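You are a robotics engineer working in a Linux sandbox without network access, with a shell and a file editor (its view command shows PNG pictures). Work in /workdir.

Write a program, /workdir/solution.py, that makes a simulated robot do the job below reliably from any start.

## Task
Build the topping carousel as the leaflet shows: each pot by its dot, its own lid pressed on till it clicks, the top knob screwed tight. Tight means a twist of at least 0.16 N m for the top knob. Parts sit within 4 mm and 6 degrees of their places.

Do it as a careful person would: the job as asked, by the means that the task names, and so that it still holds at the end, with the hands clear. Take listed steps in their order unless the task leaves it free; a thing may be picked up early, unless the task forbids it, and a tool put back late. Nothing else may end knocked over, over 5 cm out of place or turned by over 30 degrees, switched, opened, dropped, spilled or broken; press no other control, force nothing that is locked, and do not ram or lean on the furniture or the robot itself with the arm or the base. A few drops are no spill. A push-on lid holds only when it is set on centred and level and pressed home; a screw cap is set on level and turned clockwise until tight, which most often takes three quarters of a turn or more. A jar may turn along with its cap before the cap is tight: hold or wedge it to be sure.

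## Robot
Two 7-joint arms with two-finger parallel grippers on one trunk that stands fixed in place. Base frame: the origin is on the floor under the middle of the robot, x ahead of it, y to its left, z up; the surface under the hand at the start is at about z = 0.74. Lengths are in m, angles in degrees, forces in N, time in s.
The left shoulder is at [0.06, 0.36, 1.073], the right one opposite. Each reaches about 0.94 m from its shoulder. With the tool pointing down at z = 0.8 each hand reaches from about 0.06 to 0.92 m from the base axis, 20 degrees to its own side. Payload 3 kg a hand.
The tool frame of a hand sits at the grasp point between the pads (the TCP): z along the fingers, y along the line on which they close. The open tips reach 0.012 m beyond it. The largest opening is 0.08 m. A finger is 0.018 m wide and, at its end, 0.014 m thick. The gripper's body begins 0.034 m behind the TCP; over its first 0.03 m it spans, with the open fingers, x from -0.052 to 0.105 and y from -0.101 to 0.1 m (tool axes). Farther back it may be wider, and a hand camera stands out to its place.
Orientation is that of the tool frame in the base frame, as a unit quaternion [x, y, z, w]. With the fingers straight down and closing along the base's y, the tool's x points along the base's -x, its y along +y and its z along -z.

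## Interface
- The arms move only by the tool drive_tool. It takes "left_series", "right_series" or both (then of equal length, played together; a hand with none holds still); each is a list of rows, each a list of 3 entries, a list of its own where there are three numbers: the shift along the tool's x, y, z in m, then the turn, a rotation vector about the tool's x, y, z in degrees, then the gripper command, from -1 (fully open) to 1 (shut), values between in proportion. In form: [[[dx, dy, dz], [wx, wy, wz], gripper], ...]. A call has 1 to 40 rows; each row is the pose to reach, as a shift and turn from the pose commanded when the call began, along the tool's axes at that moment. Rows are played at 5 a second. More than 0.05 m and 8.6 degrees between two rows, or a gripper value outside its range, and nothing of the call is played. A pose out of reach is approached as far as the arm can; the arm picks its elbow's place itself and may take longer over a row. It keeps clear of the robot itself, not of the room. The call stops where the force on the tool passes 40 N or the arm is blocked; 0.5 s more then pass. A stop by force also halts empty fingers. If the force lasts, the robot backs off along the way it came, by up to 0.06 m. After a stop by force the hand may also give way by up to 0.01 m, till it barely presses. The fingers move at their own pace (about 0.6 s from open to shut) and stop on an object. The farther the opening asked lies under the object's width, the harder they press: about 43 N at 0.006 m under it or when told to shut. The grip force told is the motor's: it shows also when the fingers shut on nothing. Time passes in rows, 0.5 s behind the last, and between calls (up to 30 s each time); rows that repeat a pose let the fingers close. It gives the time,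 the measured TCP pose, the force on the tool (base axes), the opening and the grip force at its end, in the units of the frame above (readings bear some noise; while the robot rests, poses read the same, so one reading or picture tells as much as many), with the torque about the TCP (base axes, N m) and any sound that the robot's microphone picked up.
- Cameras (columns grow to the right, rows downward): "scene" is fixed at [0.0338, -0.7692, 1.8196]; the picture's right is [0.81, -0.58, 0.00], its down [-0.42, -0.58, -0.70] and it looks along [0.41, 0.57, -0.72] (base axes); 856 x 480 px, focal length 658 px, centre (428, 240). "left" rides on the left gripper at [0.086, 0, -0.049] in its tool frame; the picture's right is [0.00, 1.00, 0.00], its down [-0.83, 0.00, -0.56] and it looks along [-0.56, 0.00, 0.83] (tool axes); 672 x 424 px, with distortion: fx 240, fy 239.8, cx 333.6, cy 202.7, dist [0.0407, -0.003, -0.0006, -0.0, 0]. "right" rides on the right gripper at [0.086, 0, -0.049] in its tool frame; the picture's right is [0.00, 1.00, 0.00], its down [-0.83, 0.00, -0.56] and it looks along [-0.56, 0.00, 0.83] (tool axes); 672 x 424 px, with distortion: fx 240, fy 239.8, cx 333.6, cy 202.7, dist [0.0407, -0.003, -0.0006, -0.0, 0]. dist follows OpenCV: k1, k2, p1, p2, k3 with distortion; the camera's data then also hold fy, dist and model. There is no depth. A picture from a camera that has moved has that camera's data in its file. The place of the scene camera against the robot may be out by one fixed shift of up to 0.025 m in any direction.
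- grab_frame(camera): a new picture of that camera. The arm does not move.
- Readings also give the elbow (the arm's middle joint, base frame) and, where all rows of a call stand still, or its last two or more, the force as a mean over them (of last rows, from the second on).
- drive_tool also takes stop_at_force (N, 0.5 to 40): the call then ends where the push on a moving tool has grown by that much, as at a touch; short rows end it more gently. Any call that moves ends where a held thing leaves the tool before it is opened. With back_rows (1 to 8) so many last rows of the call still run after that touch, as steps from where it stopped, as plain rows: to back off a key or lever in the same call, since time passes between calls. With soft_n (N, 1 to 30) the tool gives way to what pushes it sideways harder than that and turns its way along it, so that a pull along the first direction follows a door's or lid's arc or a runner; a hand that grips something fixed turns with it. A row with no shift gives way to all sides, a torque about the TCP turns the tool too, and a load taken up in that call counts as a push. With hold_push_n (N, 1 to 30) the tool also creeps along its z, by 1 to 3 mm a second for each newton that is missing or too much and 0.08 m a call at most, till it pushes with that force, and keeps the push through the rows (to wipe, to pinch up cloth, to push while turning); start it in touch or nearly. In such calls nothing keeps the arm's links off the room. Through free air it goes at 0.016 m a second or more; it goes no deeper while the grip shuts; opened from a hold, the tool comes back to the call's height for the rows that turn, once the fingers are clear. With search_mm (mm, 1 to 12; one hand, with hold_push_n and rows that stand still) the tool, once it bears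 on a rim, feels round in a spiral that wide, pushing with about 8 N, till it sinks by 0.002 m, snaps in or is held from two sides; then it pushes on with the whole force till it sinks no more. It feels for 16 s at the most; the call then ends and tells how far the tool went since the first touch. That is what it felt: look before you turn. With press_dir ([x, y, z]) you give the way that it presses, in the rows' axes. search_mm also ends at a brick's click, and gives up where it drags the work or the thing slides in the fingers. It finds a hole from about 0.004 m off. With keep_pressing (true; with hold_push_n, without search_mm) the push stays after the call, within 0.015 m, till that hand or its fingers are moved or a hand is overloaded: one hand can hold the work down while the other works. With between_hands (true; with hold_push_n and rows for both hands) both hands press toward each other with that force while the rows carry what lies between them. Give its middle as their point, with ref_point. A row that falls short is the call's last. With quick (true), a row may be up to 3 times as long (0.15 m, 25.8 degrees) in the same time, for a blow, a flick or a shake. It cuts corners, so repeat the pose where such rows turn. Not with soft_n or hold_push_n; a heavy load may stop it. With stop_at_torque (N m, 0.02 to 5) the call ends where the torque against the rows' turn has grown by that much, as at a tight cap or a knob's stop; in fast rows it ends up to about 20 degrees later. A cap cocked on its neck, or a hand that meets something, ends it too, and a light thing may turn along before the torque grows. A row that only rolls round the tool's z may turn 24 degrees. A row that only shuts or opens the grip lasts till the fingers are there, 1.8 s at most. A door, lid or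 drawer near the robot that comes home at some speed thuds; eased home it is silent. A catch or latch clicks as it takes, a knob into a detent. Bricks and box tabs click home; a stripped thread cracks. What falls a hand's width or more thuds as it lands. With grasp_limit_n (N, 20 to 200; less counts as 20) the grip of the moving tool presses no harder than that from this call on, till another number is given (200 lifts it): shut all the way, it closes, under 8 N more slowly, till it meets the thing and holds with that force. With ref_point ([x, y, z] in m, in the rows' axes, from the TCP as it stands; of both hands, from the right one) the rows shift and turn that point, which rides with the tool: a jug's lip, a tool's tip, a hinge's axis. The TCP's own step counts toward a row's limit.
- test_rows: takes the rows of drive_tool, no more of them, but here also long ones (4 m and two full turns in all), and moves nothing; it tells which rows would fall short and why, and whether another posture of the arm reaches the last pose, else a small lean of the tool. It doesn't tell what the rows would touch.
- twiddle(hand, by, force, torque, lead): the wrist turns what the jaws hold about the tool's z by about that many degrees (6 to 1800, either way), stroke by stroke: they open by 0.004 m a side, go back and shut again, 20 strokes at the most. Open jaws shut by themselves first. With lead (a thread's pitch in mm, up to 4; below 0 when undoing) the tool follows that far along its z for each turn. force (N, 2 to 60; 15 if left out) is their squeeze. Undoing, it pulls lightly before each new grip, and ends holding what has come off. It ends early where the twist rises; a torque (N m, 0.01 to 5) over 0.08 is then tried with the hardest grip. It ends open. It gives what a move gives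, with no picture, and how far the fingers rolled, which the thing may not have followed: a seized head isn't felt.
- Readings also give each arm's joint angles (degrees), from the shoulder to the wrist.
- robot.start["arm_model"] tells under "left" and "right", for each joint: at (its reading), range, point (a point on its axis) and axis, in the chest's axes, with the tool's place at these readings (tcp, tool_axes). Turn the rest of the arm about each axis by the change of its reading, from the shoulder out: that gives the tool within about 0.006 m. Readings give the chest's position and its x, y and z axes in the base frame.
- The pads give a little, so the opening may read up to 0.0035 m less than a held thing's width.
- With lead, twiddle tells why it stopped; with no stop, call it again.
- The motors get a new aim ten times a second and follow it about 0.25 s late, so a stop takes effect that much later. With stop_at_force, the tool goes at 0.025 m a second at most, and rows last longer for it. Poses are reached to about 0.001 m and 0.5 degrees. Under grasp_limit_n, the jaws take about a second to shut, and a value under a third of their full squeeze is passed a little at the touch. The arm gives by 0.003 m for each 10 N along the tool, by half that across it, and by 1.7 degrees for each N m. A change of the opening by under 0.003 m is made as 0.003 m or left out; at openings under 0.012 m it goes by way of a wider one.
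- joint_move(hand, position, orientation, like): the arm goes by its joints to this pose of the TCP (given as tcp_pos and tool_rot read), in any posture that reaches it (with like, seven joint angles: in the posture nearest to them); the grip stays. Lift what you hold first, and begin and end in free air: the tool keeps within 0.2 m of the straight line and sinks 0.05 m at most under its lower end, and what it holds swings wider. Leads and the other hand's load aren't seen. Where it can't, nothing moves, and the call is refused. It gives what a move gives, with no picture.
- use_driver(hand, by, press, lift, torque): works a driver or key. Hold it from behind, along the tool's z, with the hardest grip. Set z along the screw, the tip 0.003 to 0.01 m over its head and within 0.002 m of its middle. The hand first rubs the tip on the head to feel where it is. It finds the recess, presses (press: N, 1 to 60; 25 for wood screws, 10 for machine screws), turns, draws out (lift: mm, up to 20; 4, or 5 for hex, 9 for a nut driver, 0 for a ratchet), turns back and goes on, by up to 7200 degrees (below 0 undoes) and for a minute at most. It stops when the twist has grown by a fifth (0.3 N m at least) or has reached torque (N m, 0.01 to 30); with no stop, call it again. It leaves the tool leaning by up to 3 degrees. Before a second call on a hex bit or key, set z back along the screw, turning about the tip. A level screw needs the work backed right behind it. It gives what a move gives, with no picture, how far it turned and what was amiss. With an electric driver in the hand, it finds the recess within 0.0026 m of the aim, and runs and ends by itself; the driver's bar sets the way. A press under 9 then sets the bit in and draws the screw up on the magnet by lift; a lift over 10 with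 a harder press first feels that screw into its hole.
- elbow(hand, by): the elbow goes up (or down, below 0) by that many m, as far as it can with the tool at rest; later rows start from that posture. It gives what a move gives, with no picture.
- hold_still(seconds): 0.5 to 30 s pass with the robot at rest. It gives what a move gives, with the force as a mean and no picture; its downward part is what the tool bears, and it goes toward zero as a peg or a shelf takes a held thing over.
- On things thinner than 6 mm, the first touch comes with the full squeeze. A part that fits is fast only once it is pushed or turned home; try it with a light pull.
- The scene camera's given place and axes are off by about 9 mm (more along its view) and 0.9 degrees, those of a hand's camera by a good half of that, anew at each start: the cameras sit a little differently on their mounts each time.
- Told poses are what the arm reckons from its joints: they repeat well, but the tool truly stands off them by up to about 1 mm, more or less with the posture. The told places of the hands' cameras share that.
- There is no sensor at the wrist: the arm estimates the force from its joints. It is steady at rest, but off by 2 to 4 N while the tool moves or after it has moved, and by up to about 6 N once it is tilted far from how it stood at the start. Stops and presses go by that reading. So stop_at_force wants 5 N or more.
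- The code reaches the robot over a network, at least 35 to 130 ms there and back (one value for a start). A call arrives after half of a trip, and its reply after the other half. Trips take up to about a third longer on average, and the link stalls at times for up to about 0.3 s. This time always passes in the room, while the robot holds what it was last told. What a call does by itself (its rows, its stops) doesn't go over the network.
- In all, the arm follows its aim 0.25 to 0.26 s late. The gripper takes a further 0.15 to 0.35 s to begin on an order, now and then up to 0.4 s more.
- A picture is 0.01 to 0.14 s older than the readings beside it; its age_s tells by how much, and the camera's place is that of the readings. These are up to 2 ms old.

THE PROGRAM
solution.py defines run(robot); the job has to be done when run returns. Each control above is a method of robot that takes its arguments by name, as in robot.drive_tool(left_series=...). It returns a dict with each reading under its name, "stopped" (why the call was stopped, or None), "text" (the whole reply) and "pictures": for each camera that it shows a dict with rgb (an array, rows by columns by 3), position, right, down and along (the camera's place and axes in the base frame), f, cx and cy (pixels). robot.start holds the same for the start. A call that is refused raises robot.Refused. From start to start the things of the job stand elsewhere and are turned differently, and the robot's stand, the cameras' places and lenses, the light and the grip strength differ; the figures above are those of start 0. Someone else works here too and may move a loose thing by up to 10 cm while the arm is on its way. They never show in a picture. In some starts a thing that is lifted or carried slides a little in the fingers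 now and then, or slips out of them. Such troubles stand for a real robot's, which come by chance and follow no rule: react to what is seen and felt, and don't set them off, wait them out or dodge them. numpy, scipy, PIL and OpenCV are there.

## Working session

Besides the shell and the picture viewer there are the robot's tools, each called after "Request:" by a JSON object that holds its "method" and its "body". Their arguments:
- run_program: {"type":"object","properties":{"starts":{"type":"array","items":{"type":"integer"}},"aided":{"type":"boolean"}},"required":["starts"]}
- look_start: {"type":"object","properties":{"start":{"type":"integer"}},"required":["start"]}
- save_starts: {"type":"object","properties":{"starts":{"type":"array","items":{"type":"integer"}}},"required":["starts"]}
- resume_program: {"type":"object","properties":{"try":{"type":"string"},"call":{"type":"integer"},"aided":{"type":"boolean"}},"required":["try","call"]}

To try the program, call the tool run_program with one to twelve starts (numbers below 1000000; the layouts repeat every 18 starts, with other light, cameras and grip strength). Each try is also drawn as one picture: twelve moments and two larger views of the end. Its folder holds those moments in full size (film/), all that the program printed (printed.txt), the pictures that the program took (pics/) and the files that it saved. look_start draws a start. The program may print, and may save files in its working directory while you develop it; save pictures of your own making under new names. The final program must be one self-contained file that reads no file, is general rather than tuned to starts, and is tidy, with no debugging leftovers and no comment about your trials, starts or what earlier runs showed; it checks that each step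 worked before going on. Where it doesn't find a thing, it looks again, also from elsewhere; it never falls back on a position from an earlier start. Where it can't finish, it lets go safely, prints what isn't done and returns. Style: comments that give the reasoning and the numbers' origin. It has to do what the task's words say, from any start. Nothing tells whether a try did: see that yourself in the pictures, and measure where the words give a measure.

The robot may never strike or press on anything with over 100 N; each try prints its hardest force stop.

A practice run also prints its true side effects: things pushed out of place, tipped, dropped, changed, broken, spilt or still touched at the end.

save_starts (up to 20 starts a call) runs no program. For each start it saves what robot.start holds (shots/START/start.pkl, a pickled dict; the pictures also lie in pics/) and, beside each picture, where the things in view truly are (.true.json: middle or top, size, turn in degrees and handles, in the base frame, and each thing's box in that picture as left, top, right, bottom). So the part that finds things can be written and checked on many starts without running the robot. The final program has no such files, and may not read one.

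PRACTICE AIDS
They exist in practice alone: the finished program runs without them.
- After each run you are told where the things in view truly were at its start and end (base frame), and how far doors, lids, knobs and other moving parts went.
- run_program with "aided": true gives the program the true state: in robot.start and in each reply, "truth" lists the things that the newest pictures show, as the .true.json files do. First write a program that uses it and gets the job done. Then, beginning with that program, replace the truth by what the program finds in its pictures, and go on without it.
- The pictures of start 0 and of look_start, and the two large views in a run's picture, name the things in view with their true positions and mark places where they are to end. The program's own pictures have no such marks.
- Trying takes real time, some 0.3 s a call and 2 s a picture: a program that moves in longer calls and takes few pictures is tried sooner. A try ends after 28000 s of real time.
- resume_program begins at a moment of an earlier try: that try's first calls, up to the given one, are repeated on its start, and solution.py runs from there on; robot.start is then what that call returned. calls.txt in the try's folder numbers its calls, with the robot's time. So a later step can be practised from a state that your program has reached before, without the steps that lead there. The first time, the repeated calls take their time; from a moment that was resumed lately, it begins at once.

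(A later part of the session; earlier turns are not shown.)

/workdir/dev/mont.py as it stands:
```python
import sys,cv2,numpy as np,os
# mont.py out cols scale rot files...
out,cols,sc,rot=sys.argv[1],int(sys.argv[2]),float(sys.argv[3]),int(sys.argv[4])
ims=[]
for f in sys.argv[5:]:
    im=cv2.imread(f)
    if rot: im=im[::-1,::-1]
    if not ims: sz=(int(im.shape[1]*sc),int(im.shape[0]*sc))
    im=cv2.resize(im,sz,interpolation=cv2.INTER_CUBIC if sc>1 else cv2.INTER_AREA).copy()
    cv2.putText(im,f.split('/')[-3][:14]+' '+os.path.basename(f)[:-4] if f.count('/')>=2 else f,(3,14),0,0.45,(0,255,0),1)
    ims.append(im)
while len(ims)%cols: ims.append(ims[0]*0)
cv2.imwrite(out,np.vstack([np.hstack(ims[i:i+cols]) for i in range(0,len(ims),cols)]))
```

```bash
cd /workdir; cut -c1-600 runs/004_start0/printed.txt | grep -v '^right_' | grep -v "^left go.* None \[\]$" ; grep -A4 -m12 'hold' runs/004_start0/printed.txt | grep 'left go' | head
```

```text
dict_keys(['stopped', 'text', 'taken', 'pictures'])
  hold [0.4201 0.3995 0.9499] [0.0, 1.0, 0.0, -0.001] [0.8, -1.0, 0.3]
  hold [0.4201 0.3995 0.9499] [0.0, 1.0, 0.0, -0.001] [0.8, -1.0, 0.3]
  hold [0.4201 0.3995 0.9499] [0.0, 1.0, 0.0, -0.001] [0.7, -1.0, 0.2]
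[0.0, 1.0, 0.0, -0.001]
[0.0, 1.0, -0.003, 0.003]
  hold [0.4203 0.2502 0.9497] [-0.001, 1.0, 0.001, -0.001] [-1.6, -0.4, -0.3]
  hold [0.4203 0.2502 0.9496] [-0.001, 1.0, 0.001, -0.001] [-1.7, -0.5, -0.5]
  hold [0.4203 0.2502 0.9496] [-0.001, 1.0, 0.001, -0.001] [-1.6, -0.3, -0.4]
[-0.001, 1.0, 0.001, -0.001]
[0.003, 1.0, 0.001, -0.001]
  hold [0.4994 0.2509 1.0005] [-0.001, 1.0, 0.0, 0.0] [-0.5, -2.2, -0.4]
  hold [0.4994 0.2509 1.0005] [-0.001, 1.0, 0.0, 0.0] [-0.7, -2.2, -0.2]
  hold [0.4994 0.2509 1.0005] [-0.001, 1.0, 0.0, 0.0] [-0.7, -2.2, -0.4]
[-0.001, 1.0, 0.001, 0.0]
[-0.001, 1.0, 0.0, 0.0]
left go [0.4  0.3  0.74] -> [0.3998 0.2999 0.7524] t 25.8 F [0.5, -0.2, -1.3] w 0.08 stopped in row 8 (left hand): the force on the tool passed its limit at 40 N (the readings are from after the stop); the commanded pose is now the measured one []
PITCH 0 [0.3998 0.2999 0.7524] [0.5, -0.2, -1.3] [-0.09, 0.02, 0.2] [0.002, 1.0, 0.001, -0.002]
time_s: 25.8
left_tcp_pos: [0.3998, 0.2999, 0.7524]
left_tool_rot: [0.002, 1.0, 0.001, -0.002]
left_contact_force: [0.5, -0.2, -1.3]
left_torque: [-0.09, 0.02, 0.2]
left_width: 0.08
left_grasp_force: 0.0
left_joint angles: [9.1, 19.0, -0.5, 161.8, -5.9, -0.6, 14.3]
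left_elbow: [0.2391, 0.3319, 1.3451]
left joints allow a turn about the tool's z of: [270.0, -160.0]
chest position: [-0.0001, 0.0001, 1.0729]
chest axes: [[1.0, 0.0, -0.0001], [0.0, 1.0, 0.0], [0.0001, 0.0, 1.0]]
stops so far: 1, the hardest at 40 N
stopped in row 8 (left hand): the force on the tool passed its limit at 40 N (the readings are from after the stop); the commanded pose is now the measured one
left go [0.4  0.3  0.74] -> [0.3999 0.2995 0.7546] t 33.8 F [-1.5, -2.0, -0.9] w 0.08 stopped in row 7 (left hand): the force on the tool changed by as much as was asked; the commanded pose now lies on the row's line, as far along as the tool got []
PITCH 20 [0.3999 0.2995 0.7546] [-1.5, -2.0, -0.9] [-0.12, -0.09, 0.3] [0.001, 0.985, 0.0, 0.172]
left go [0.4  0.3  0.74] -> [0.3993 0.2994 0.7552] t 38.7 F [-2.4, -3.1, 0.9] w 0.08 stopped in row 7 (left hand): the force on the tool changed by as much as was asked; the commanded pose now lies on the row's line, as far along as the tool got []
PITCH 28 [0.3993 0.2994 0.7552] [-2.4, -3.1, 0.9] [0.1, -0.08, 0.43] [0.0, 0.969, 0.0, 0.245]
left go [0.4  0.3  0.74] -> [0.3996 0.3012 0.7554] t 44.4 F [-0.7, -2.9, 1.5] w 0.08 stopped in row 13 (left hand): the force on the tool changed by as much as was asked; the commanded pose now lies on the row's line, as far along as the tool got []
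PITCH 35 [0.3996 0.3012 0.7554] [-0.7, -2.9, 1.5] [-0.03, 0.15, 0.4] [-0.001, 0.954, 0.0, 0.301]
PITCH 45 [0.4001 0.2997 0.793 ] [-1.6, -3.2, 1.5] [-0.12, 0.08, 0.48] [-0.002, 0.923, 0.001, 0.385]
left go [0.4  0.3  0.74] -> [0.3999 0.2996 0.7553] t 55.1 F [-1.0, -0.7, 3.2] w 0.08 stopped in row 7 (left hand): the force on the tool changed by as much as was asked; the commanded pose now lies on the row's line, as far along as the tool got []
PITCH -30 [0.3999 0.2996 0.7553] [-1.0, -0.7, 3.2] [-0.07, -0.34, 0.06] [0.001, 0.967, 0.003, -0.255]
left go [0.4  0.3  0.74] -> [0.3999 0.2998 0.7551] t 61.2 F [-0.4, -0.7, 3.5] w 0.08 stopped in row 14 (left hand): the force on the tool changed by as much as was asked; the commanded pose now lies on the row's line, as far along as the tool got []
PITCH -45 [0.3999 0.2998 0.7551] [-0.4, -0.7, 3.5] [-0.02, -0.42, -0.05] [-0.002, 0.923, -0.001, -0.384]
left go [0.622 0.129 0.82 ] -> [0.6228 0.1292 0.8845] t 70.3 F [-1.2, -0.7, 0.5] w 0.08 stopped in row 9 (left hand): the force on the tool changed by as much as was asked; the commanded pose now lies on the row's line, as far along as the tool got []
SPINDLE 0 0 [0.6228 0.1292 0.8845] [-1.2, -0.7, 0.5] [0.04, -0.15, 0.1] [-0.001, 1.0, 0.0, 0.0]
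left go [0.622 0.129 0.82 ] -> [0.6222 0.1293 0.8826] t 77.5 F [-0.9, -2.0, 0.6] w 0.08 stopped in row 9 (left hand): the force on the tool changed by as much as was asked; the commanded pose now lies on the row's line, as far along as the tool got []
SPINDLE 25 0 [0.6222 0.1293 0.8826] [-0.9, -2.0, 0.6] [0.0, 0.02, 0.31] [0.0, 0.976, 0.0, 0.216]
left go [0.622 0.129 0.82 ] -> [0.6216 0.1287 0.8788] t 84.3 F [-2.7, -2.3, -1.2] w 0.08 stopped in row 10 (left hand): the force on the tool changed by as much as was asked; the commanded pose now lies on the row's line, as far along as the tool got []
SPINDLE 30 0 [0.6216 0.1287 0.8788] [-2.7, -2.3, -1.2] [0.0, -0.17, 0.24] [0.001, 0.966, 0.003, 0.257]
left go [0.622 0.129 0.82 ] -> [0.6227 0.129  0.8649] t 91.8 F [-0.9, -3.9, 0.7] w 0.08 stopped in row 14 (left hand): the force on the tool changed by as much as was asked; the commanded pose now lies on the row's line, as far along as the tool got []
SPINDLE 35 0 [0.6227 0.129  0.8649] [-0.9, -3.9, 0.7] [0.16, 0.14, 0.52] [0.001, 0.955, 0.0, 0.297]
left go [0.617 0.129 0.82 ] -> [0.6169 0.1293 0.865 ] t 99.3 F [-1.9, -2.9, -0.5] w 0.08 stopped in row 14 (left hand): the force on the tool changed by as much as was asked; the commanded pose now lies on the row's line, as far along as the tool got []
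SPINDLE 30 0.005 [0.6169 0.1293 0.865 ] [-1.9, -2.9, -0.5] [0.04, -0.08, 0.46] [0.001, 0.966, 0.001, 0.259]
left go [0.617 0.129 0.82 ] -> [0.6181 0.1289 0.8676] t 106.8 F [-1.9, -2.4, 0.2] w 0.08 stopped in row 13 (left hand): the force on the tool changed by as much as was asked; the commanded pose now lies on the row's line, as far along as the tool got []
SPINDLE 25 0.005 [0.6181 0.1289 0.8676] [-1.9, -2.4, 0.2] [-0.03, 0.01, 0.37] [0.001, 0.976, -0.002, 0.216]
left go [0.622 0.129 0.82 ] -> [0.6222 0.129  0.8626] t 114.6 F [-2.0, -2.3, 1.9] w 0.08 stopped in row 14 (left hand): the force on the tool changed by as much as was asked; the commanded pose now lies on the row's line, as far along as the tool got []
SPINDLE 40 0 [0.6222 0.129  0.8626] [-2.0, -2.3, 1.9] [-0.08, 0.11, 0.39] [0.001, 0.94, -0.002, 0.341]
{'stopped': None, 'text': 'left hand would fall short: row 1 (row 1: the arm is stretched; short by 0.226 m and 0.0 degrees; no clear posture reaches the last pose from here)', 'left hand would fall short': 'row 1 (row 1: the arm is stretched; short by 0.226 m and 0.0 degrees; no clear posture reaches the last pose from here)', 'pictures': {}}
{'stopped': None, 'text': 'every row is in reach', 'every row is in reach': '', 'pictures': {}}
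left go [0.42 0.4  0.95] -> [0.4201 0.3995 0.9499] t 6.1 F [0.7, -1.1, 0.3] w 0.08 None []
left go [0.42 0.4  0.95] -> [0.4199 0.4004 0.95  ] t 7.1 F [0.3, -0.9, -0.3] w 0.08 None []
left go [0.42 0.25 0.95] -> [0.4203 0.2502 0.9496] t 12.9 F [-1.5, -0.6, -0.4] w 0.08 None []
left go [0.42 0.25 0.95] -> [0.4196 0.2493 0.9498] t 13.9 F [-2.0, -0.5, -0.1] w 0.08 None []
left go [0.5  0.25 1.  ] -> [0.5003 0.2504 1.0004] t 19.4 F [-0.8, -2.3, -0.4] w 0.08 None []
left go [0.5  0.25 1.  ] -> [0.4998 0.2494 0.9995] t 20.4 F [-0.7, -2.4, -0.3] w 0.08 None []
```

```bash
cd /workdir; cat > dev/mini.py <<'E'
import numpy as np, cv2, pickle, json, re
from scipy.spatial.transform import Rotation as Rot
R0=np.diag([-1.,1,-1])
def Rz(d): return Rot.from_euler('z',d,degrees=True).as_matrix()
def Ry(d): return Rot.from_euler('y',d,degrees=True).as_matrix()
def down(yaw=0,pitch=0): return Rz(yaw)@Ry(-pitch)@R0   # pitch>0: fingers lean forward, camera low
def gv(w): return float(np.clip(1-w/0.04,-1,1))
LOG=[]
class Arm:
    def __init__(s,robot,h):
        s.r=robot; s.h=h; s.upd(robot.start); s.g=-1 if s.w>0.075 else 1; s.cp=s.p.copy(); s.cR=s.R.copy(); s.yaw=0; s.pitch=0
    def upd(s,d):
        s.d=d; s.p=np.array(d[s.h+'_tcp_pos']); s.R=Rot.from_quat(d[s.h+'_tool_rot']).as_matrix(); s.w=d[s.h+'_width']; s.F=d[s.h+'_contact_force']
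    def go(s,p=None,yaw=None,pitch=None,g=None,step=0.045,hold=0,say=None,**kw):
        p=s.cp if p is None else np.array(p,float)
        yaw=s.yaw if yaw is None else yaw; pitch=s.pitch if pitch is None else pitch
        if g is not None: s.g=g
        p0=s.cp.copy()
        n=max(1,int(np.ceil(max(np.linalg.norm(p-p0)/step,np.hypot(yaw-s.yaw,pitch-s.pitch)/7.5))))
        P=[(p0+(p-p0)*i/n,down(s.yaw+(yaw-s.yaw)*i/n,s.pitch+(pitch-s.pitch)*i/n)) for i in range(1,n+1)]
        P+=[P[-1]]*hold
        while P:
            ch=P[:20 if abs(yaw-s.yaw)>150 else 40]; P=P[len(ch):]
            rows=[[(s.cR.T@(q-s.cp)).tolist(),Rot.from_matrix(s.cR.T@R).as_rotvec(degrees=True).tolist(),s.g] for q,R in ch]
            d=s.r.drive_tool(**{s.h+'_series':rows},**kw); s.upd(d)
            s.cp,s.cR=ch[-1][0].copy(),ch[-1][1]
            if d['stopped'] or 'hold_push_n' in kw or 'soft_n' in kw:
                if "row's line" in d['text']:
                    u=(p-p0)/np.linalg.norm(p-p0); s.cp=p0+u*(u@(s.p-p0))
                else: s.cp=s.p.copy(); s.cR=s.R.copy() if 'measured' in d['text'] else s.cR
                break
        s.yaw,s.pitch=yaw,pitch
        s.rep(d,say,p)
        return d
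    def rep(s,d,say,p=None):
        extra=[l for l in d['text'].split('\n') if not re.match(r'(time_s|left_|right_|chest|head|left joints|right joints|stops so far)',l)]
        if say or extra or (p is not None and np.linalg.norm(p-s.p)>0.003): print(say or '',s.h,'t',d['time_s'],'cmd',None if p is None else np.round(p,4),'->',s.p,'F',s.F,'T',d[s.h+'_torque'],'w',s.w,'gf',d[s.h+'_grasp_force'],'|'.join(extra)[:330])
    def pic(s,tag=''):
        d=s.r.grab_frame(camera=s.h); LOG.append(dict(tag=tag,h=s.h,p=s.p,R=s.R,cp=s.cp,cR=s.cR,w=s.w,pic=d['pictures'][s.h],truth=d.get('truth'))); return d
    def grip(s,w,say='grip',**kw):
        return s.go(g=gv(w),hold=2,say=say,**kw)
    def still(s,say='still',t=1):
        d=s.r.hold_still(seconds=t); s.upd(d); s.rep(d,say); return d
def save(): pickle.dump(LOG,open('log.pkl','wb'))
E
cat dev/mini.py > solution.py; cat >> solution.py <<'E'
def run(robot):
    L=Arm(robot,'left'); R=Arm(robot,'right')
    L.go([0.60,0.1,1.05],0,0)
    R.go([0.6,-0.17,1.02],90,50); R.pic()
    L.go([0.60,0.1,1.05],-45,0); R.pic()
    L.go([0.60,0.1,1.05],-90,0); R.pic()
    R.go([0.5,-0.35,1.05],0,0)
    L.go([0.622,0.129,1.0],-180,0,say='180'); print(L.d['left_joint angles'])
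    for pitch,off in ((-30,0),(-35,0),(-40,0),(-45,0),(-35,0.004),(-30,0.004)):
        L.go([0.622-off,0.129,0.95],-180,pitch); L.go([0.622-off,0.129,0.90],hold=1)
        L.pic()
        d=L.go([0.622-off,0.129,0.78],step=0.003,stop_at_force=5,say=f'SPINDLE {pitch} {off}'); print(L.d['left_joint angles'])
        L.pic()
        L.go([0.622-off,0.129,0.95])
    L.go([0.5,0.3,1.0],0,0)
    # camera against the table
    for pitch in (42,50):
        L.go([0.50,0.85-0.22,0.86],70,pitch) if 0 else None
    L.go([0.47,0.3,0.95],0,0)
    # weigh the turntable by the hub, then try the web
    L.go([0.606,0.408,0.85],0,0); L.grip(0.055); L.go([0.606,0.408,0.778],hold=1); L.still('before'); L.grip(0,'hub')
    L.go([0.606,0.408,0.83],step=0.02); L.still('lifted'); L.pic()
    L.go([0.606,0.408,0.779],step=0.02); L.still('down'); L.grip(0.055); L.go([0.606,0.408,0.85])
    x=0.606-0.0736
    L.go([x,0.408,0.85]); L.grip(0.05); L.go([x,0.408,0.79]); L.pic(); L.go([x,0.408,0.755],step=0.002,stop_at_force=5,say='floor')
    L.go(L.cp+[0,0,0.001]); L.still('before'); L.grip(0,'web'); L.pic()
    L.go(L.cp+[0,0,0.05],step=0.01); L.still('lifted'); L.pic(); L.still('lifted',3); L.pic()
    L.go(L.cp+[0,0,-0.049],step=0.01); L.grip(0.05); L.go(L.cp+[0,0,0.05])
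    save()
E
```

```text
(no output)
```

Request:
{"method": "run_program", "body": {"starts": [0]}}

```text
start 0: the program ran to its end; ended at 119 s after 77 calls; force stops 0; side effects: none; picture: runs/005_start0/film.png
truly, at the start (base frame, m): marble foot middle [0.622, 0.129, 0.829], turned 70.0 degrees; bearing ring middle [0.766, 0.548, 0.75], turned -90.0 degrees; turntable middle [0.606, 0.408, 0.764], turned -90.0 degrees; salsa pot middle [0.603, -0.144, 0.765], turned -90.0 degrees; sour cream pot middle [0.747, -0.064, 0.765], turned 23.0 degrees; guacamole pot middle [0.521, -0.062, 0.765], turned -90.0 degrees; cheese dip pot middle [0.685, -0.144, 0.765], turned -90.0 degrees; pickled onion pot middle [0.602, -0.049, 0.765], turned 31.0 degrees; sweet corn pot middle [0.521, -0.144, 0.765], turned -90.0 degrees; spacer column middle [0.406, 0.632, 0.77], turned -39.0 degrees; bottle tier middle [0.773, 0.39, 0.759], turned -90.0 degrees; red sauce bottle middle [0.833, 0.039, 0.785], turned -138.0 degrees; green sauce bottle middle [0.934, -0.163, 0.785], turned -77.0 degrees; red lid middle [0.589, -0.446, 0.747], turned -128.0 degrees; white lid middle [0.603, -0.226, 0.751], turned -90.0 degrees; green lid middle [0.738, -0.401, 0.747], turned -67.0 degrees
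truly, at the end (base frame, m): marble foot middle [0.622, 0.129, 0.829], turned 70.0 degrees; bearing ring middle [0.766, 0.548, 0.75], turned -90.0 degrees; turntable middle [0.609, 0.407, 0.764], turned -90.0 degrees; salsa pot middle [0.603, -0.144, 0.765], turned -90.0 degrees; sour cream pot middle [0.747, -0.064, 0.765], turned 23.0 degrees; guacamole pot middle [0.521, -0.062, 0.765], turned -90.0 degrees; cheese dip pot middle [0.685, -0.144, 0.765], turned -90.0 degrees; pickled onion pot middle [0.602, -0.049, 0.765], turned 31.0 degrees; sweet corn pot middle [0.521, -0.144, 0.765], turned -90.0 degrees; bottle tier middle [0.773, 0.39, 0.759], turned -90.0 degrees; red sauce bottle middle [0.833, 0.039, 0.785], turned -138.0 degrees; green sauce bottle middle [0.934, -0.163, 0.785], turned -77.0 degrees; red lid middle [0.589, -0.446, 0.747], turned -128.0 degrees; white lid middle [0.603, -0.226, 0.751], turned -90.0 degrees; green lid middle [0.738, -0.401, 0.747], turned -67.0 degrees; orange lid middle [0.521, -0.226, 0.751], turned -90.0 degrees
s the tool got
[17.2, 30.7, 4.0, 118.7, -127.9, 20.2, -36.8]
SPINDLE -35 0.004 left t 60.4 cmd [0.618 0.129 0.78 ] -> [0.6185 0.1281 0.8225] F [-1.9, -2.3, 1.5] T [-0.09, 0.0, 0.43] w 0.08 gf 0.1 stopped in row 28 (left hand): the force on the tool changed by as much as was asked; the commanded pose now lies on the row's line, as far along as the tool got
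[20.2, 30.5, -2.4, 118.3, -104.2, 9.5, -60.0]
SPINDLE -30 0.004 left t 70.4 cmd [0.618 0.129 0.78 ] -> [0.619  0.1283 0.8243] F [-2.2, -2.3, 1.3] T [0.06, 0.0, 0.31] w 0.08 gf 0.1 stopped in row 27 (left hand): the force on the tool changed by as much as was asked; the commanded pose now lies on the row's line, as far along as the tool got
[23.2, 30.3, -6.4, 120.4, -83.3, 6.0, -80.0]
grip left t 83.6 cmd [0.606 0.408 0.85 ] -> [0.6064 0.4079 0.8499] F [-0.5, -1.1, -0.8] T [-0.04, -0.12, 0.09] w 0.055 gf 0.0 
before left t 86.3 cmd None -> [0.6061 0.4075 0.7782] F [-1.2, -0.6, -1.2] T [-0.19, -0.12, 0.11] w 0.055 gf 0.0 
hub left t 87.9 cmd [0.606 0.408 0.778] -> [0.606  0.4077 0.7782] F [-0.4, -1.2, -0.9] T [-0.07, -0.06, 0.04] w 0.0338 gf 42.8 
lifted left t 90.7 cmd None -> [0.6063 0.4078 0.8293] F [-1.6, -1.7, -4.2] T [0.03, -0.24, 0.12] w 0.0338 gf 42.7 
down left t 93.6 cmd None -> [0.6064 0.4077 0.7789] F [-1.2, -1.8, -4.4] T [0.12, -0.15, 0.15] w 0.0338 gf 42.5 
grip left t 95.2 cmd [0.606 0.408 0.779] -> [0.6064 0.4077 0.7789] F [-1.4, -1.5, -0.6] T [0.07, -0.15, 0.13] w 0.0548 gf 0.0 
grip left t 98.9 cmd [0.5324 0.408  0.85  ] -> [0.5324 0.4073 0.8495] F [-0.2, -0.4, -0.5] T [-0.15, 0.04, 0.12] w 0.0498 gf 0.0 
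floor left t 104.1 cmd [0.5324 0.408  0.755 ] -> [0.5329 0.4072 0.7609] F [-0.1, -1.4, -0.4] T [-0.06, -0.1, 0.21] w 0.0498 gf 0.2 stopped in row 18 (left hand): the force on the tool changed by as much as was asked; the commanded pose now lies on the row's line, as far along as the tool got
before left t 106.5 cmd None -> [0.533  0.4071 0.7621] F [-0.5, -1.6, -1.0] T [-0.05, -0.11, 0.17] w 0.0498 gf 0.1 
web left t 107.9 cmd [0.5324 0.408  0.7619] -> [0.5328 0.4071 0.762 ] F [0.1, -0.1, -0.4] T [-0.41, 0.03, 0.24] w 0.0402 gf 43.3 
lifted left t 111.3 cmd None -> [0.5327 0.4073 0.8116] F [-1.5, -0.7, -4.9] T [-0.07, 0.09, 0.07] w 0.0402 gf 42.9 
lifted left t 115.0 cmd None -> [0.5327 0.4073 0.8116] F [-1.6, -0.8, -5.0] T [-0.07, 0.08, 0.07] w 0.0402 gf 42.6 
grip left t 118.3 cmd [0.5324 0.408  0.7629] -> [0.5327 0.4073 0.7624] F [-0.5, -1.2, 0.0] T [-0.05, -0.1, 0.16] w 0.0503 gf 0.0
```

```bash
cd /workdir; cut -c1-260 runs/005_start0/printed.txt; ls runs/005_start0; python3 dev/mont.py dev/m.png 3 1 1 $(ls runs/005_start0/pics/*right.png | tail -3) $(ls runs/005_start0/pics/*left.png | sed -n '4,7p;14,18p')
```

```text
180 left t 16.6 cmd [0.622 0.129 1.   ] -> [0.622  0.1284 1.0003] F [-1.4, -0.4, 1.0] T [-0.19, -0.13, 0.05] w 0.08 gf 0.1 
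[-1.0, 15.6, 25.0, 110.6, -7.9, 55.4, -152.5]
SPINDLE -30 0 left t 21.8 cmd [0.622 0.129 0.78 ] -> [0.622  0.1293 0.8789] F [-2.1, -3.2, -1.0] T [0.12, 0.03, 0.34] w 0.08 gf 0.1 stopped in row 9 (left hand): the force on the tool changed by as much as was asked; the commanded pose now lies on the row's li
[15.4, 22.5, 2.3, 125.0, -70.5, 10.0, -95.0]
SPINDLE -35 0 left t 31.1 cmd [0.622 0.129 0.78 ] -> [0.6225 0.1284 0.8236] F [-3.7, -4.4, 1.0] T [0.05, -0.02, 0.55] w 0.08 gf 0.0 stopped in row 28 (left hand): the force on the tool changed by as much as was asked; the commanded pose now lies on the row's l
[17.8, 30.8, 0.1, 117.9, -103.9, 10.2, -61.1]
SPINDLE -40 0 left t 40.6 cmd [0.622 0.129 0.78 ] -> [0.6223 0.1285 0.8216] F [-2.4, -3.0, 1.1] T [0.02, 0.01, 0.44] w 0.08 gf 0.0 stopped in row 28 (left hand): the force on the tool changed by as much as was asked; the commanded pose now lies on the row's li
[16.9, 30.7, 2.6, 117.8, -117.8, 14.9, -47.4]
SPINDLE -45 0 left t 50.4 cmd [0.622 0.129 0.78 ] -> [0.6222 0.1287 0.8185] F [-2.8, -3.5, 1.6] T [-0.09, 0.06, 0.56] w 0.08 gf 0.1 stopped in row 29 (left hand): the force on the tool changed by as much as was asked; the commanded pose now lies on the row's l
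[17.2, 30.7, 4.0, 118.7, -127.9, 20.2, -36.8]
SPINDLE -35 0.004 left t 60.4 cmd [0.618 0.129 0.78 ] -> [0.6185 0.1281 0.8225] F [-1.9, -2.3, 1.5] T [-0.09, 0.0, 0.43] w 0.08 gf 0.1 stopped in row 28 (left hand): the force on the tool changed by as much as was asked; the commanded pose now lies on the row'
[20.2, 30.5, -2.4, 118.3, -104.2, 9.5, -60.0]
SPINDLE -30 0.004 left t 70.4 cmd [0.618 0.129 0.78 ] -> [0.619  0.1283 0.8243] F [-2.2, -2.3, 1.3] T [0.06, 0.0, 0.31] w 0.08 gf 0.1 stopped in row 27 (left hand): the force on the tool changed by as much as was asked; the commanded pose now lies on the row's
[23.2, 30.3, -6.4, 120.4, -83.3, 6.0, -80.0]
grip left t 83.6 cmd [0.606 0.408 0.85 ] -> [0.6064 0.4079 0.8499] F [-0.5, -1.1, -0.8] T [-0.04, -0.12, 0.09] w 0.055 gf 0.0 
before left t 86.3 cmd None -> [0.6061 0.4075 0.7782] F [-1.2, -0.6, -1.2] T [-0.19, -0.12, 0.11] w 0.055 gf 0.0 
hub left t 87.9 cmd [0.606 0.408 0.778] -> [0.606  0.4077 0.7782] F [-0.4, -1.2, -0.9] T [-0.07, -0.06, 0.04] w 0.0338 gf 42.8 
lifted left t 90.7 cmd None -> [0.6063 0.4078 0.8293] F [-1.6, -1.7, -4.2] T [0.03, -0.24, 0.12] w 0.0338 gf 42.7 
down left t 93.6 cmd None -> [0.6064 0.4077 0.7789] F [-1.2, -1.8, -4.4] T [0.12, -0.15, 0.15] w 0.0338 gf 42.5 
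grip left t 95.2 cmd [0.606 0.408 0.779] -> [0.6064 0.4077 0.7789] F [-1.4, -1.5, -0.6] T [0.07, -0.15, 0.13] w 0.0548 gf 0.0 
grip left t 98.9 cmd [0.5324 0.408  0.85  ] -> [0.5324 0.4073 0.8495] F [-0.2, -0.4, -0.5] T [-0.15, 0.04, 0.12] w 0.0498 gf 0.0 
floor left t 104.1 cmd [0.5324 0.408  0.755 ] -> [0.5329 0.4072 0.7609] F [-0.1, -1.4, -0.4] T [-0.06, -0.1, 0.21] w 0.0498 gf 0.2 stopped in row 18 (left hand): the force on the tool changed by as much as was asked; the commanded pose now lies on the row's li
before left t 106.5 cmd None -> [0.533  0.4071 0.7621] F [-0.5, -1.6, -1.0] T [-0.05, -0.11, 0.17] w 0.0498 gf 0.1 
web left t 107.9 cmd [0.5324 0.408  0.7619] -> [0.5328 0.4071 0.762 ] F [0.1, -0.1, -0.4] T [-0.41, 0.03, 0.24] w 0.0402 gf 43.3 
lifted left t 111.3 cmd None -> [0.5327 0.4073 0.8116] F [-1.5, -0.7, -4.9] T [-0.07, 0.09, 0.07] w 0.0402 gf 42.9 
lifted left t 115.0 cmd None -> [0.5327 0.4073 0.8116] F [-1.6, -0.8, -5.0] T [-0.07, 0.08, 0.07] w 0.0402 gf 42.6 
grip left t 118.3 cmd [0.5324 0.408  0.7629] -> [0.5327 0.4073 0.7624] F [-0.5, -1.2, 0.0] T [-0.05, -0.1, 0.16] w 0.0503 gf 0.0 
calls.txt
film
film.png
log.pkl
pics
printed.txt
solution.py
```

View /workdir/dev/m.png

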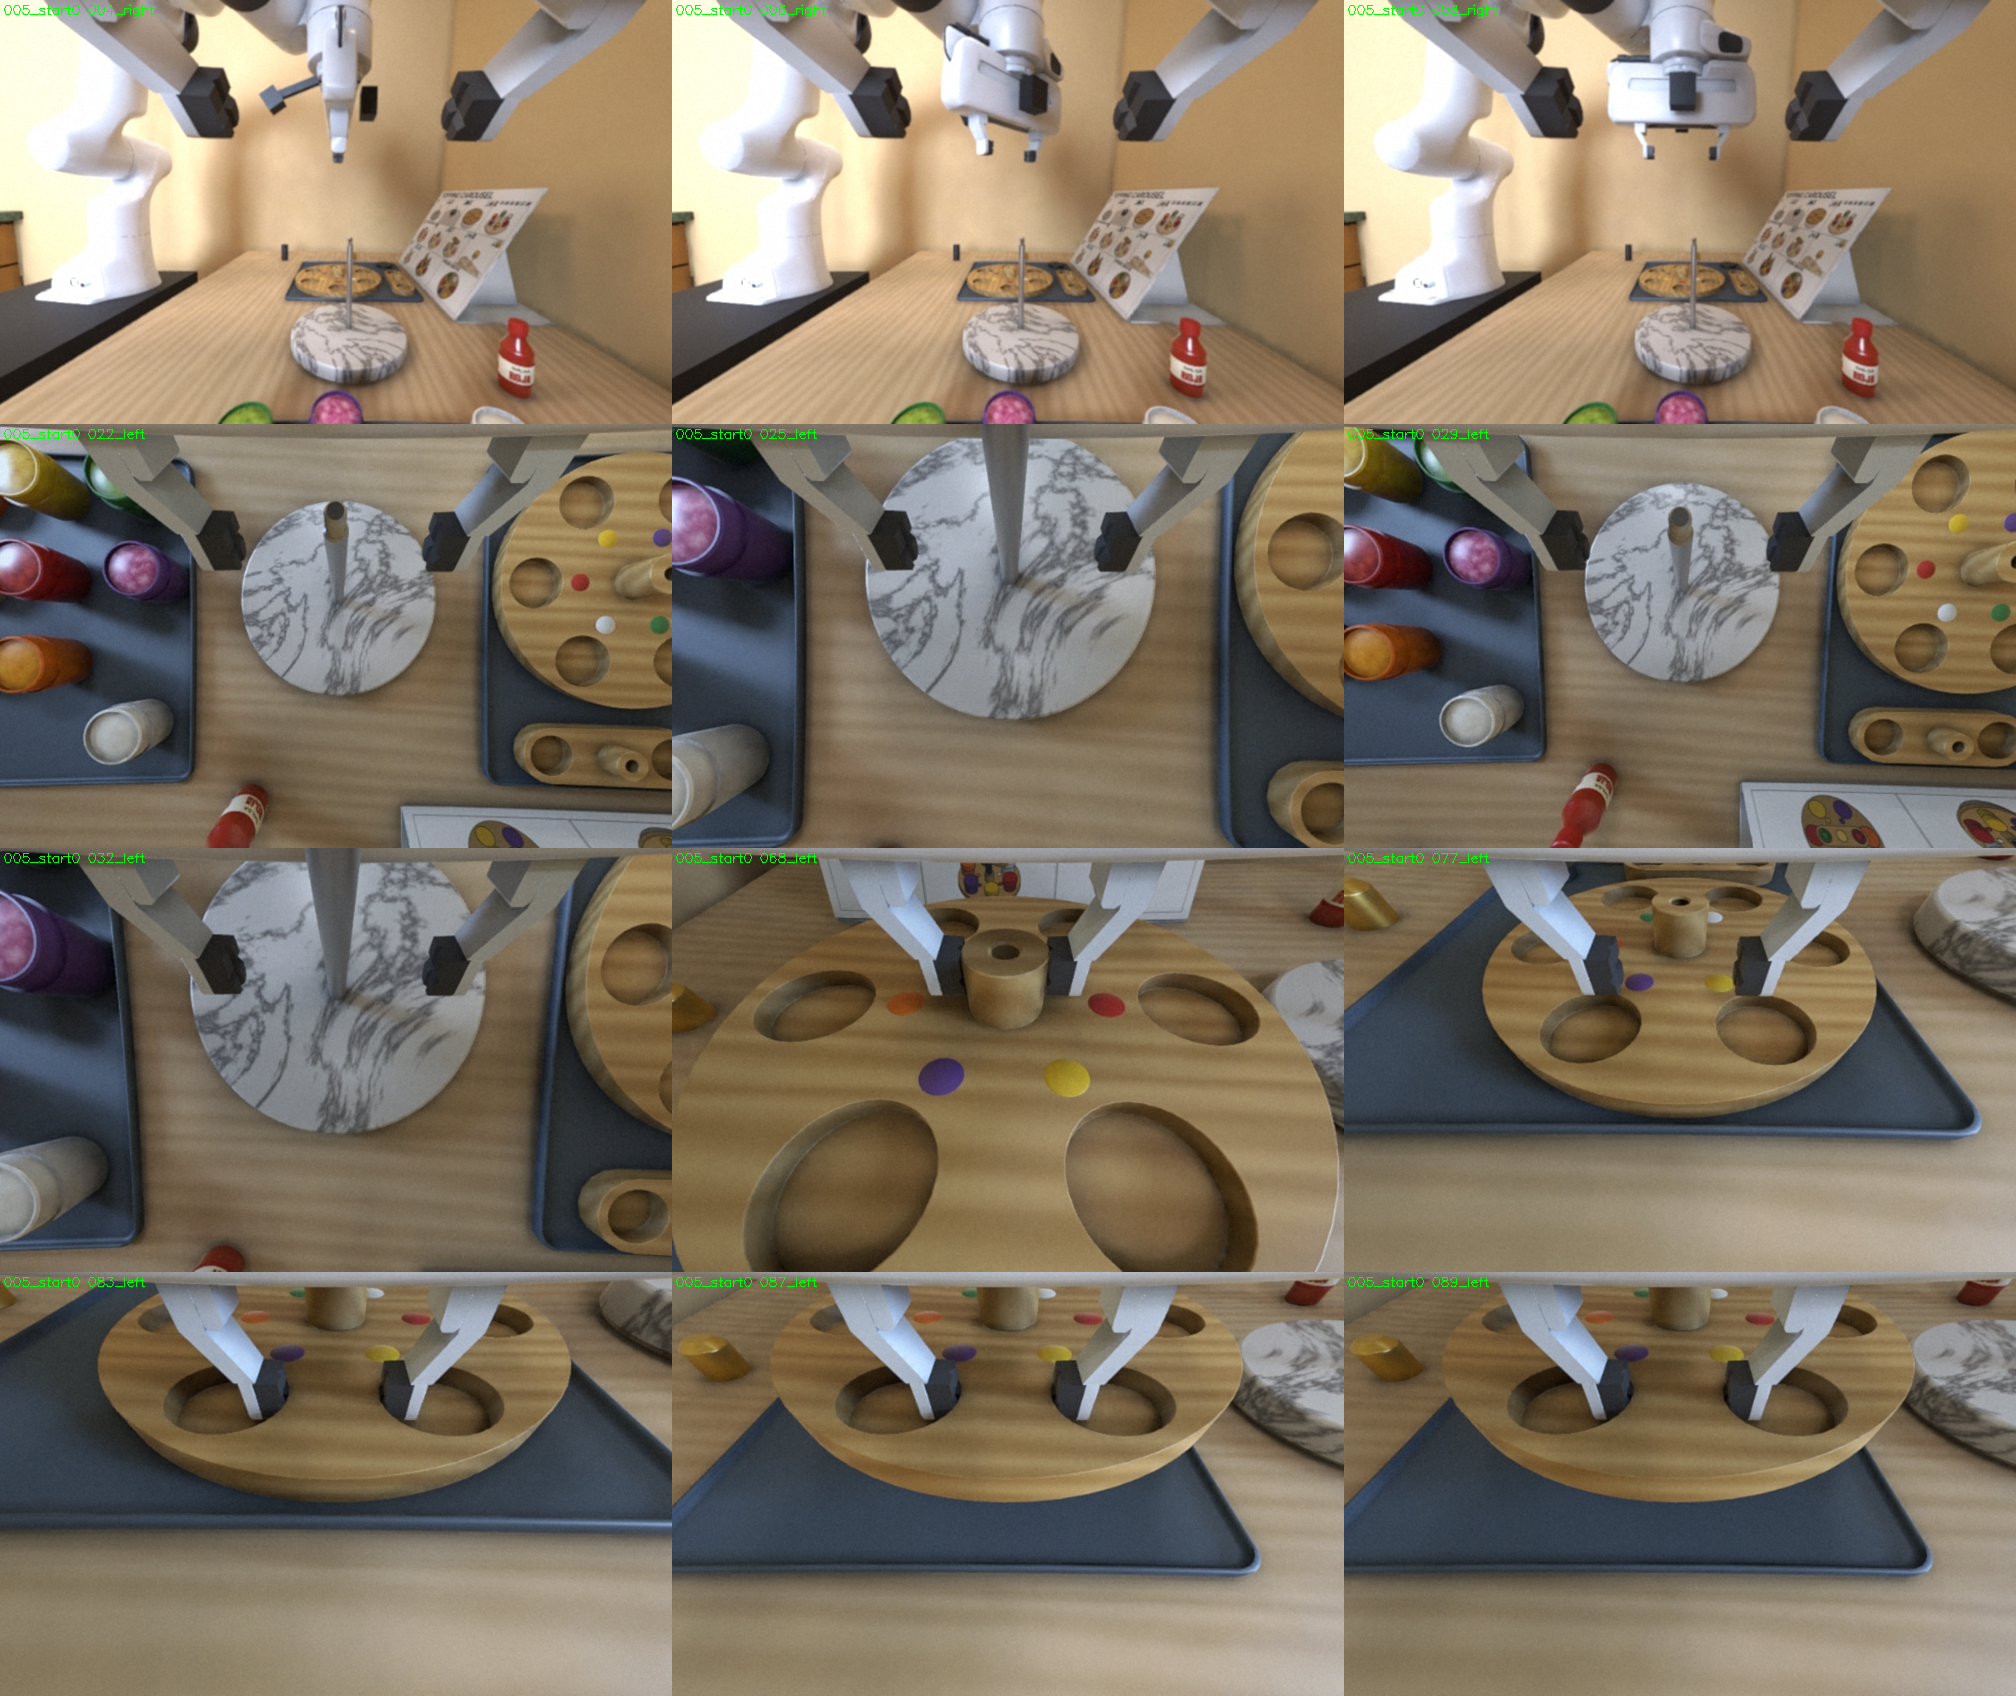

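```bash
cd /workdir; cat dev/mini.py > solution.py; cat >> solution.py <<'E'
def look(A,target,dist,yaw,pitch,tag):
    R=down(yaw,pitch); along=R@np.array([-0.5625,0,0.8268]); cam=np.array(target)-along*dist
    A.go(cam-R@np.array([0.086,0,-0.049]),yaw,pitch,hold=1); A.pic(tag)
def run(robot):
    L=Arm(robot,'left'); R=Arm(robot,'right')
    T=[0.606,0.408,0.76]
    L.go([0.6,0.4,1.05],0,0)
    for yaw,pitch,dist in ((0,-34,0.35),(0,-30,0.2),(0,0,0.22),(70,-10,0.22),(0,-10,0.3),(-90,-10,0.22),(-170,-20,0.2),(-170,-34,0.3),(-90,-34,0.2)):
        look(L,T,dist,yaw,pitch,'turntable')
    L.go([0.6,0.4,1.0],0,0)
    for tag,T in (('tier',[0.773,0.39,0.76]),('ring',[0.766,0.548,0.755]),('knob',[0.66,0.66,0.76]),('spacer',[0.406,0.632,0.78])):
        for yaw,pitch,dist in ((0,0,0.17),(45,-5,0.18),(-50,-5,0.18),(0,-25,0.17),(0,20,0.17)):
            if tag=='spacer' and pitch>0: continue
            if tag in('knob','spacer') and yaw==45: yaw=20
            look(L,T,dist,yaw,pitch,tag)
        L.go(L.cp+[0,0,0.05],0,0)
    L.go([0.55,0.3,1.05],0,0)
    for yaw,pitch,dist in ((0,30,0.13),(0,0,0.13),(-60,0,0.13),(-60,30,0.13),(60,20,0.13),(0,-30,0.15)):
        look(L,[0.622,0.129,0.91],dist,yaw,pitch,'spindle')
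    L.go([0.55,0.3,1.05],0,0)
    for yaw,pitch,dist in ((0,-34,0.35),(0,0,0.2),(70,-10,0.2),(-70,-10,0.2),(150,-20,0.25),(0,15,0.2)):
        look(R,[0.56,-0.185,0.77],dist,yaw,pitch,'pots')
    R.go([0.6,-0.2,1.0],0,0)
    for yaw,pitch,dist in ((0,25,0.2),(30,10,0.2),(10,40,0.2)):
        look(R,[0.934,-0.163,0.79],dist,yaw,pitch,'bottle')
    save()
E
mkdir -p dev/src; cat > dev/geo.py <<'E'
import numpy as np, cv2, pickle
from scipy.spatial.transform import Rotation as Rot
from scipy.ndimage import map_coordinates
class View:
    def __init__(s,pic):
        s.rgb=pic['rgb']; s.p0=np.array(pic['position'],float)
        s.R0=Rot.from_matrix(np.column_stack([pic['right'],pic['down'],pic['along']])).as_matrix()
        s.f=np.array([pic['f'],pic.get('fy',pic['f'])]); s.c=np.array([pic['cx'],pic['cy']]); s.dist=np.array(pic.get('dist',[0]*5),float)
        s.mount(np.zeros(6)); s.img=cv2.GaussianBlur(s.rgb.astype(np.float32),(0,0),0.6)
    def mount(s,m):
        s.p=s.p0+s.R0@m[:3]; s.R=s.R0@Rot.from_rotvec(m[3:6]).as_matrix(); s.m=m
    def project(s,P):
        q=(np.asarray(P)-s.p)@s.R; x=q[...,0]/q[...,2]; y=q[...,1]/q[...,2]; r=x*x+y*y
        k1,k2,p1,p2,k3=s.dist
        if len(s.m)>6: k1=k1+s.m[9]
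        k=1+r*(k1+r*(k2+r*k3))
        uv=np.stack([x*k+2*p1*x*y+p2*(r+2*x*x),y*k+p1*(r+2*y*y)+2*p2*x*y],-1)
        if len(s.m)>6: return uv*s.f*(1+s.m[6])+s.c+s.m[7:9]*100
        return uv*s.f+s.c
    def back(s,uv,z):
        K=np.array([[s.f[0],0,s.c[0]],[0,s.f[1],s.c[1]],[0,0,1]])
        n=cv2.undistortPoints(np.array(uv,float).reshape(-1,1,2),K,s.dist).reshape(-1,2)
        d=np.c_[n,np.ones(len(n))]@s.R.T
        return s.p+d*((z-s.p[2])/d[:,2])[:,None]
    def ortho(s,c,z,half,res):
        g=np.arange(-half,half,res); X,Y=np.meshgrid(c[0]-g,c[1]-g,indexing='ij')
        uv=s.project(np.stack([X,Y,X*0+z],-1)).astype(np.float32)
        return cv2.remap(s.rgb,uv[...,0],uv[...,1],cv2.INTER_CUBIC)
def circ(c,r,z,n=48):
    a=np.arange(n)*2*np.pi/n
    return np.c_[c[0]+r*np.cos(a),c[1]+r*np.sin(a),np.full(n,z)],np.c_[-np.sin(a),np.cos(a),0*a]
def edges(v,P,T,w):
    uv=v.project(P); t=v.project(P+T*1e-4)-uv; t/=np.linalg.norm(t,axis=1)[:,None]; n=np.c_[t[:,1],-t[:,0]]
    s=np.arange(-w-1,w+1.01,0.5)
    g=(uv[:,None,None]+n[:,None,None]*s[None,:,None,None]+t[:,None,None]*np.array([-1,0,1.])[None,None,:,None]).astype(np.float32)
    pr=cv2.remap(v.img,g[...,0].reshape(len(P),-1),g[...,1].reshape(len(P),-1),cv2.INTER_CUBIC).reshape(len(P),len(s),3,3).mean(2)
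    d=np.linalg.norm(pr[:,2:]-pr[:,:-2],axis=2); s=s[1:-1]
    pk=(d[:,1:-1]>=d[:,2:])&(d[:,1:-1]>=d[:,:-2])
    sc=np.where(pk,d[:,1:-1]*np.exp(-0.5*(s[1:-1]/w)**2),0); i=sc.argmax(1)+1; k=np.arange(len(P))
    a,b,c=d[k,i-1],d[k,i],d[k,i+1]; off=s[i]+0.25*(a-c)/np.minimum(a-2*b+c,-1e-6)
    H,W=v.rgb.shape[:2]
    ok=(sc.max(1)>4)&(uv[:,0]>4)&(uv[:,0]<W-5)&(uv[:,1]>4)&(uv[:,1]<H-5)&(((P-v.p)@v.R[:,2])>0.02)
    return uv+n*off[:,None],n,ok,b
def fit(views,model,x0,ws=(8,5,3,2,1.5),free=None,mountidx=None,verbose=False):
    x=np.array(x0,float); free=list(range(len(x))) if free is None else list(free)
    def setm(x):
        if mountidx is not None:
            for v in views: v.mount(x[mountidx])
    for w in ws:
        setm(x); M=[edges(v,*model(x,v)[:2],w) for v in views]
        for j,v in enumerate(views):
            mm=model(x,v)
            if len(mm)>2: M[j][2][:]&=mm[2]
        def res(x):
            setm(x); return np.concatenate([(((v.project(model(x,v)[0])-m[0])*m[1]).sum(1))[m[2]] for v,m in zip(views,M)])
        r=res(x); J=np.stack([(res(x+1e-5*np.eye(len(x))[i])-r)/1e-5 for i in free],1)
        dx=np.zeros(len(free))
        for it in range(8):
            e=r+J@dx; W=1/(1+(e/(0.25*w))**2)**(1 if it<4 else 2)
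            dx=-np.linalg.solve((J.T*W)@J+1e-3*np.eye(len(free)),(J.T*W)@r)
        x[free]+=dx
    e=res(x)
    if verbose:
        print('med',np.median(abs(e)).round(3),'n',len(e),'per view',[ (np.median(abs((((v.project(model(x,v)[0])-m[0])*m[1]).sum(1))[m[2]])).round(2).item()) for v,m in zip(views,M)])
    return x
def draw(v,P,scale=3,pad=20):
    uv=v.project(P); H,W=v.rgb.shape[:2]
    lo=np.clip(uv.min(0)-pad,0,[W-10,H-10]).astype(int); hi=np.clip(uv.max(0)+pad,10,[W,H]).astype(int)
    im=cv2.resize(v.rgb[lo[1]:hi[1],lo[0]:hi[0],::-1],None,fx=scale,fy=scale,interpolation=cv2.INTER_CUBIC)
    for q in (uv-lo+0.5)*scale-0.5: cv2.circle(im,(int(round(q[0])),int(round(q[1]))),1,(255,255,0),-1)
    return im
def tile(ims,cols,size):
    out=[]
    for im in ims:
        k=min(size[0]/im.shape[1],size[1]/im.shape[0]); im=cv2.resize(im,None,fx=k,fy=k,interpolation=cv2.INTER_AREA)[:size[1],:size[0]]
        o=np.zeros((size[1],size[0],3),np.uint8); o[:im.shape[0],:im.shape[1]]=im; out.append(o)
    while len(out)%cols: out.append(out[0]*0)
    return np.vstack([np.hstack(out[i:i+cols]) for i in range(0,len(out),cols)])
E
```

```text
(no output)
```

Request:
{"method": "run_program", "body": {"starts": [0]}}

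```text
start 0: the program crashed; ended at 57 s after 45 calls; force stops 1, the hardest at 40 N; side effects: none; picture: runs/006_start0/film.png
truly, at the start (base frame, m): marble foot middle [0.622, 0.129, 0.829], turned 70.0 degrees; bearing ring middle [0.766, 0.548, 0.75], turned -90.0 degrees; turntable middle [0.606, 0.408, 0.764], turned -90.0 degrees; salsa pot middle [0.603, -0.144, 0.765], turned -90.0 degrees; sour cream pot middle [0.747, -0.064, 0.765], turned 23.0 degrees; guacamole pot middle [0.521, -0.062, 0.765], turned -90.0 degrees; cheese dip pot middle [0.685, -0.144, 0.765], turned -90.0 degrees; pickled onion pot middle [0.602, -0.049, 0.765], turned 31.0 degrees; sweet corn pot middle [0.521, -0.144, 0.765], turned -90.0 degrees; spacer column middle [0.406, 0.632, 0.77], turned -39.0 degrees; bottle tier middle [0.773, 0.39, 0.759], turned -90.0 degrees; red sauce bottle middle [0.833, 0.039, 0.785], turned -138.0 degrees; green sauce bottle middle [0.934, -0.163, 0.785], turned -77.0 degrees; red lid middle [0.589, -0.446, 0.747], turned -128.0 degrees; white lid middle [0.603, -0.226, 0.751], turned -90.0 degrees; green lid middle [0.738, -0.401, 0.747], turned -67.0 degrees
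truly, at the end (base frame, m): marble foot middle [0.622, 0.129, 0.829], turned 70.0 degrees; bearing ring middle [0.766, 0.548, 0.75], turned -90.0 degrees; turntable middle [0.606, 0.408, 0.764], turned -90.0 degrees; salsa pot middle [0.603, -0.144, 0.765], turned -90.0 degrees; sour cream pot middle [0.747, -0.064, 0.765], turned 23.0 degrees; guacamole pot middle [0.521, -0.062, 0.765], turned -90.0 degrees; cheese dip pot middle [0.685, -0.144, 0.765], turned -90.0 degrees; pickled onion pot middle [0.602, -0.049, 0.765], turned 31.0 degrees; sweet corn pot middle [0.521, -0.144, 0.765], turned -90.0 degrees; spacer column middle [0.406, 0.632, 0.77], turned -39.0 degrees; bottle tier middle [0.773, 0.39, 0.759], turned -90.0 degrees; red sauce bottle middle [0.833, 0.039, 0.785], turned -138.0 degrees; green sauce bottle middle [0.934, -0.163, 0.785], turned -77.0 degrees; red lid middle [0.589, -0.446, 0.747], turned -128.0 degrees; white lid middle [0.603, -0.226, 0.751], turned -90.0 degrees; green lid middle [0.738, -0.401, 0.747], turned -67.0 degrees
.803 0.39  0.847] -> [0.7928 0.3914 0.8502] F [-1.8, -1.5, 0.6] T [0.07, -0.37, 0.1] w 0.08 gf 0.0 left hand out of reach, approached as far as the arm can: row 7 (row 7: the arm is stretched; short by 0.006 m and 7.0 degrees)
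 left t 40.5 cmd [0.7326 0.39   0.8427] -> [0.7245 0.4069 0.8399] F [-1.2, -2.3, -1.5] T [-0.05, -0.11, 0.3] w 0.08 gf 0.0 
 left t 42.0 cmd [0.7326 0.39   0.8927] -> [0.7203 0.4068 0.8902] F [-0.7, -0.7, 0.7] T [-0.02, 0.02, 0.14] w 0.08 gf 0.0 
 left t 43.7 cmd [0.7564 0.548  0.8466] -> [0.7812 0.5557 0.8456] F [-0.7, -1.6, 0.0] T [-0.08, -0.01, 0.2] w 0.08 gf 0.2 
 left t 46.0 cmd [0.7614 0.5434 0.8558] -> [0.7848 0.5499 0.8554] F [-1.3, -1.3, -0.9] T [-0.01, -0.23, 0.03] w 0.08 gf 0.0 
 left t 49.5 cmd [0.7618 0.553  0.8558] -> [0.787  0.5593 0.8551] F [-1.6, -1.1, 1.5] T [-0.11, -0.07, 0.15] w 0.08 gf 0.0 
 left t 51.4 cmd [0.796 0.548 0.842] -> [0.8084 0.5508 0.8477] F [-1.1, -1.3, -1.0] T [-0.02, -0.14, 0.08] w 0.08 gf 0.0 left hand out of reach, approached as far as the arm can: row 6 (row 6: the arm is stretched; short by 0.004 m and 3.0 degrees)
 left t 53.7 cmd [0.7256 0.548  0.8377] -> [0.7478 0.583  0.8301] F [-2.1, -4.9, -0.2] T [0.13, -0.04, 0.47] w 0.08 gf 0.1 
 left t 55.1 cmd [0.7256 0.548  0.8877] -> [0.7386 0.586  0.8796] F [-1.4, -1.1, 0.4] T [-0.07, -0.06, 0.22] w 0.08 gf 0.0 
 left t 56.7 cmd [0.6504 0.66   0.8516] -> [0.7348 0.6997 0.8379] F [-1.6, -2.1, 0.4] T [0.0, -0.13, 0.19] w 0.08 gf 0.1 stopped in row 5 (left hand): the force on the tool passed its limit at 40 N (the readings are from after the stop); the commanded pose is now the measured one
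Traceback (most recent call last):
  File "solution.py", line 59, in run
    look(L,T,dist,yaw,pitch,tag)
    ~~~~^^^^^^^^^^^^^^^^^^^^^^^^
  File "solution.py", line 47, in look
    A.go(cam-R@np.array([0.086,0,-0.049]),yaw,pitch,hold=1); A.pic(tag)
    ~~~~^^^^^^^^^^^^^^^^^^^^^^^^^^^^^^^^^^^^^^^^^^^^^^^^^^^
  File "solution.py", line 25, in go
    d=s.r.drive_tool(**{s.h+'_series':rows},**kw); s.upd(d)
Refused: row 1 steps farther than a row can; nothing moved
```

```bash
cd /workdir/dev; cat > g1.py <<'E'
from geo import *
L=pickle.load(open('../runs/006_start0/log.pkl','rb'))
V=[View(l['pic']) for l in L if l['tag']=='turntable']
cv2.imwrite('m.png',tile([v.ortho((0.606,0.408),0.758,0.13,0.0005)[:,:,::-1] for v in V[:6]],3,(520,520)))
E
python3 g1.py
```

```text
Traceback (most recent call last):
  File "/workdir/dev/g1.py", line 2, in <module>
    L=pickle.load(open('../runs/006_start0/log.pkl','rb'))
                  ~~~~^^^^^^^^^^^^^^^^^^^^^^^^^^^^^^^^^^^
FileNotFoundError: [Errno 2] No such file or directory: '../runs/006_start0/log.pkl'
```

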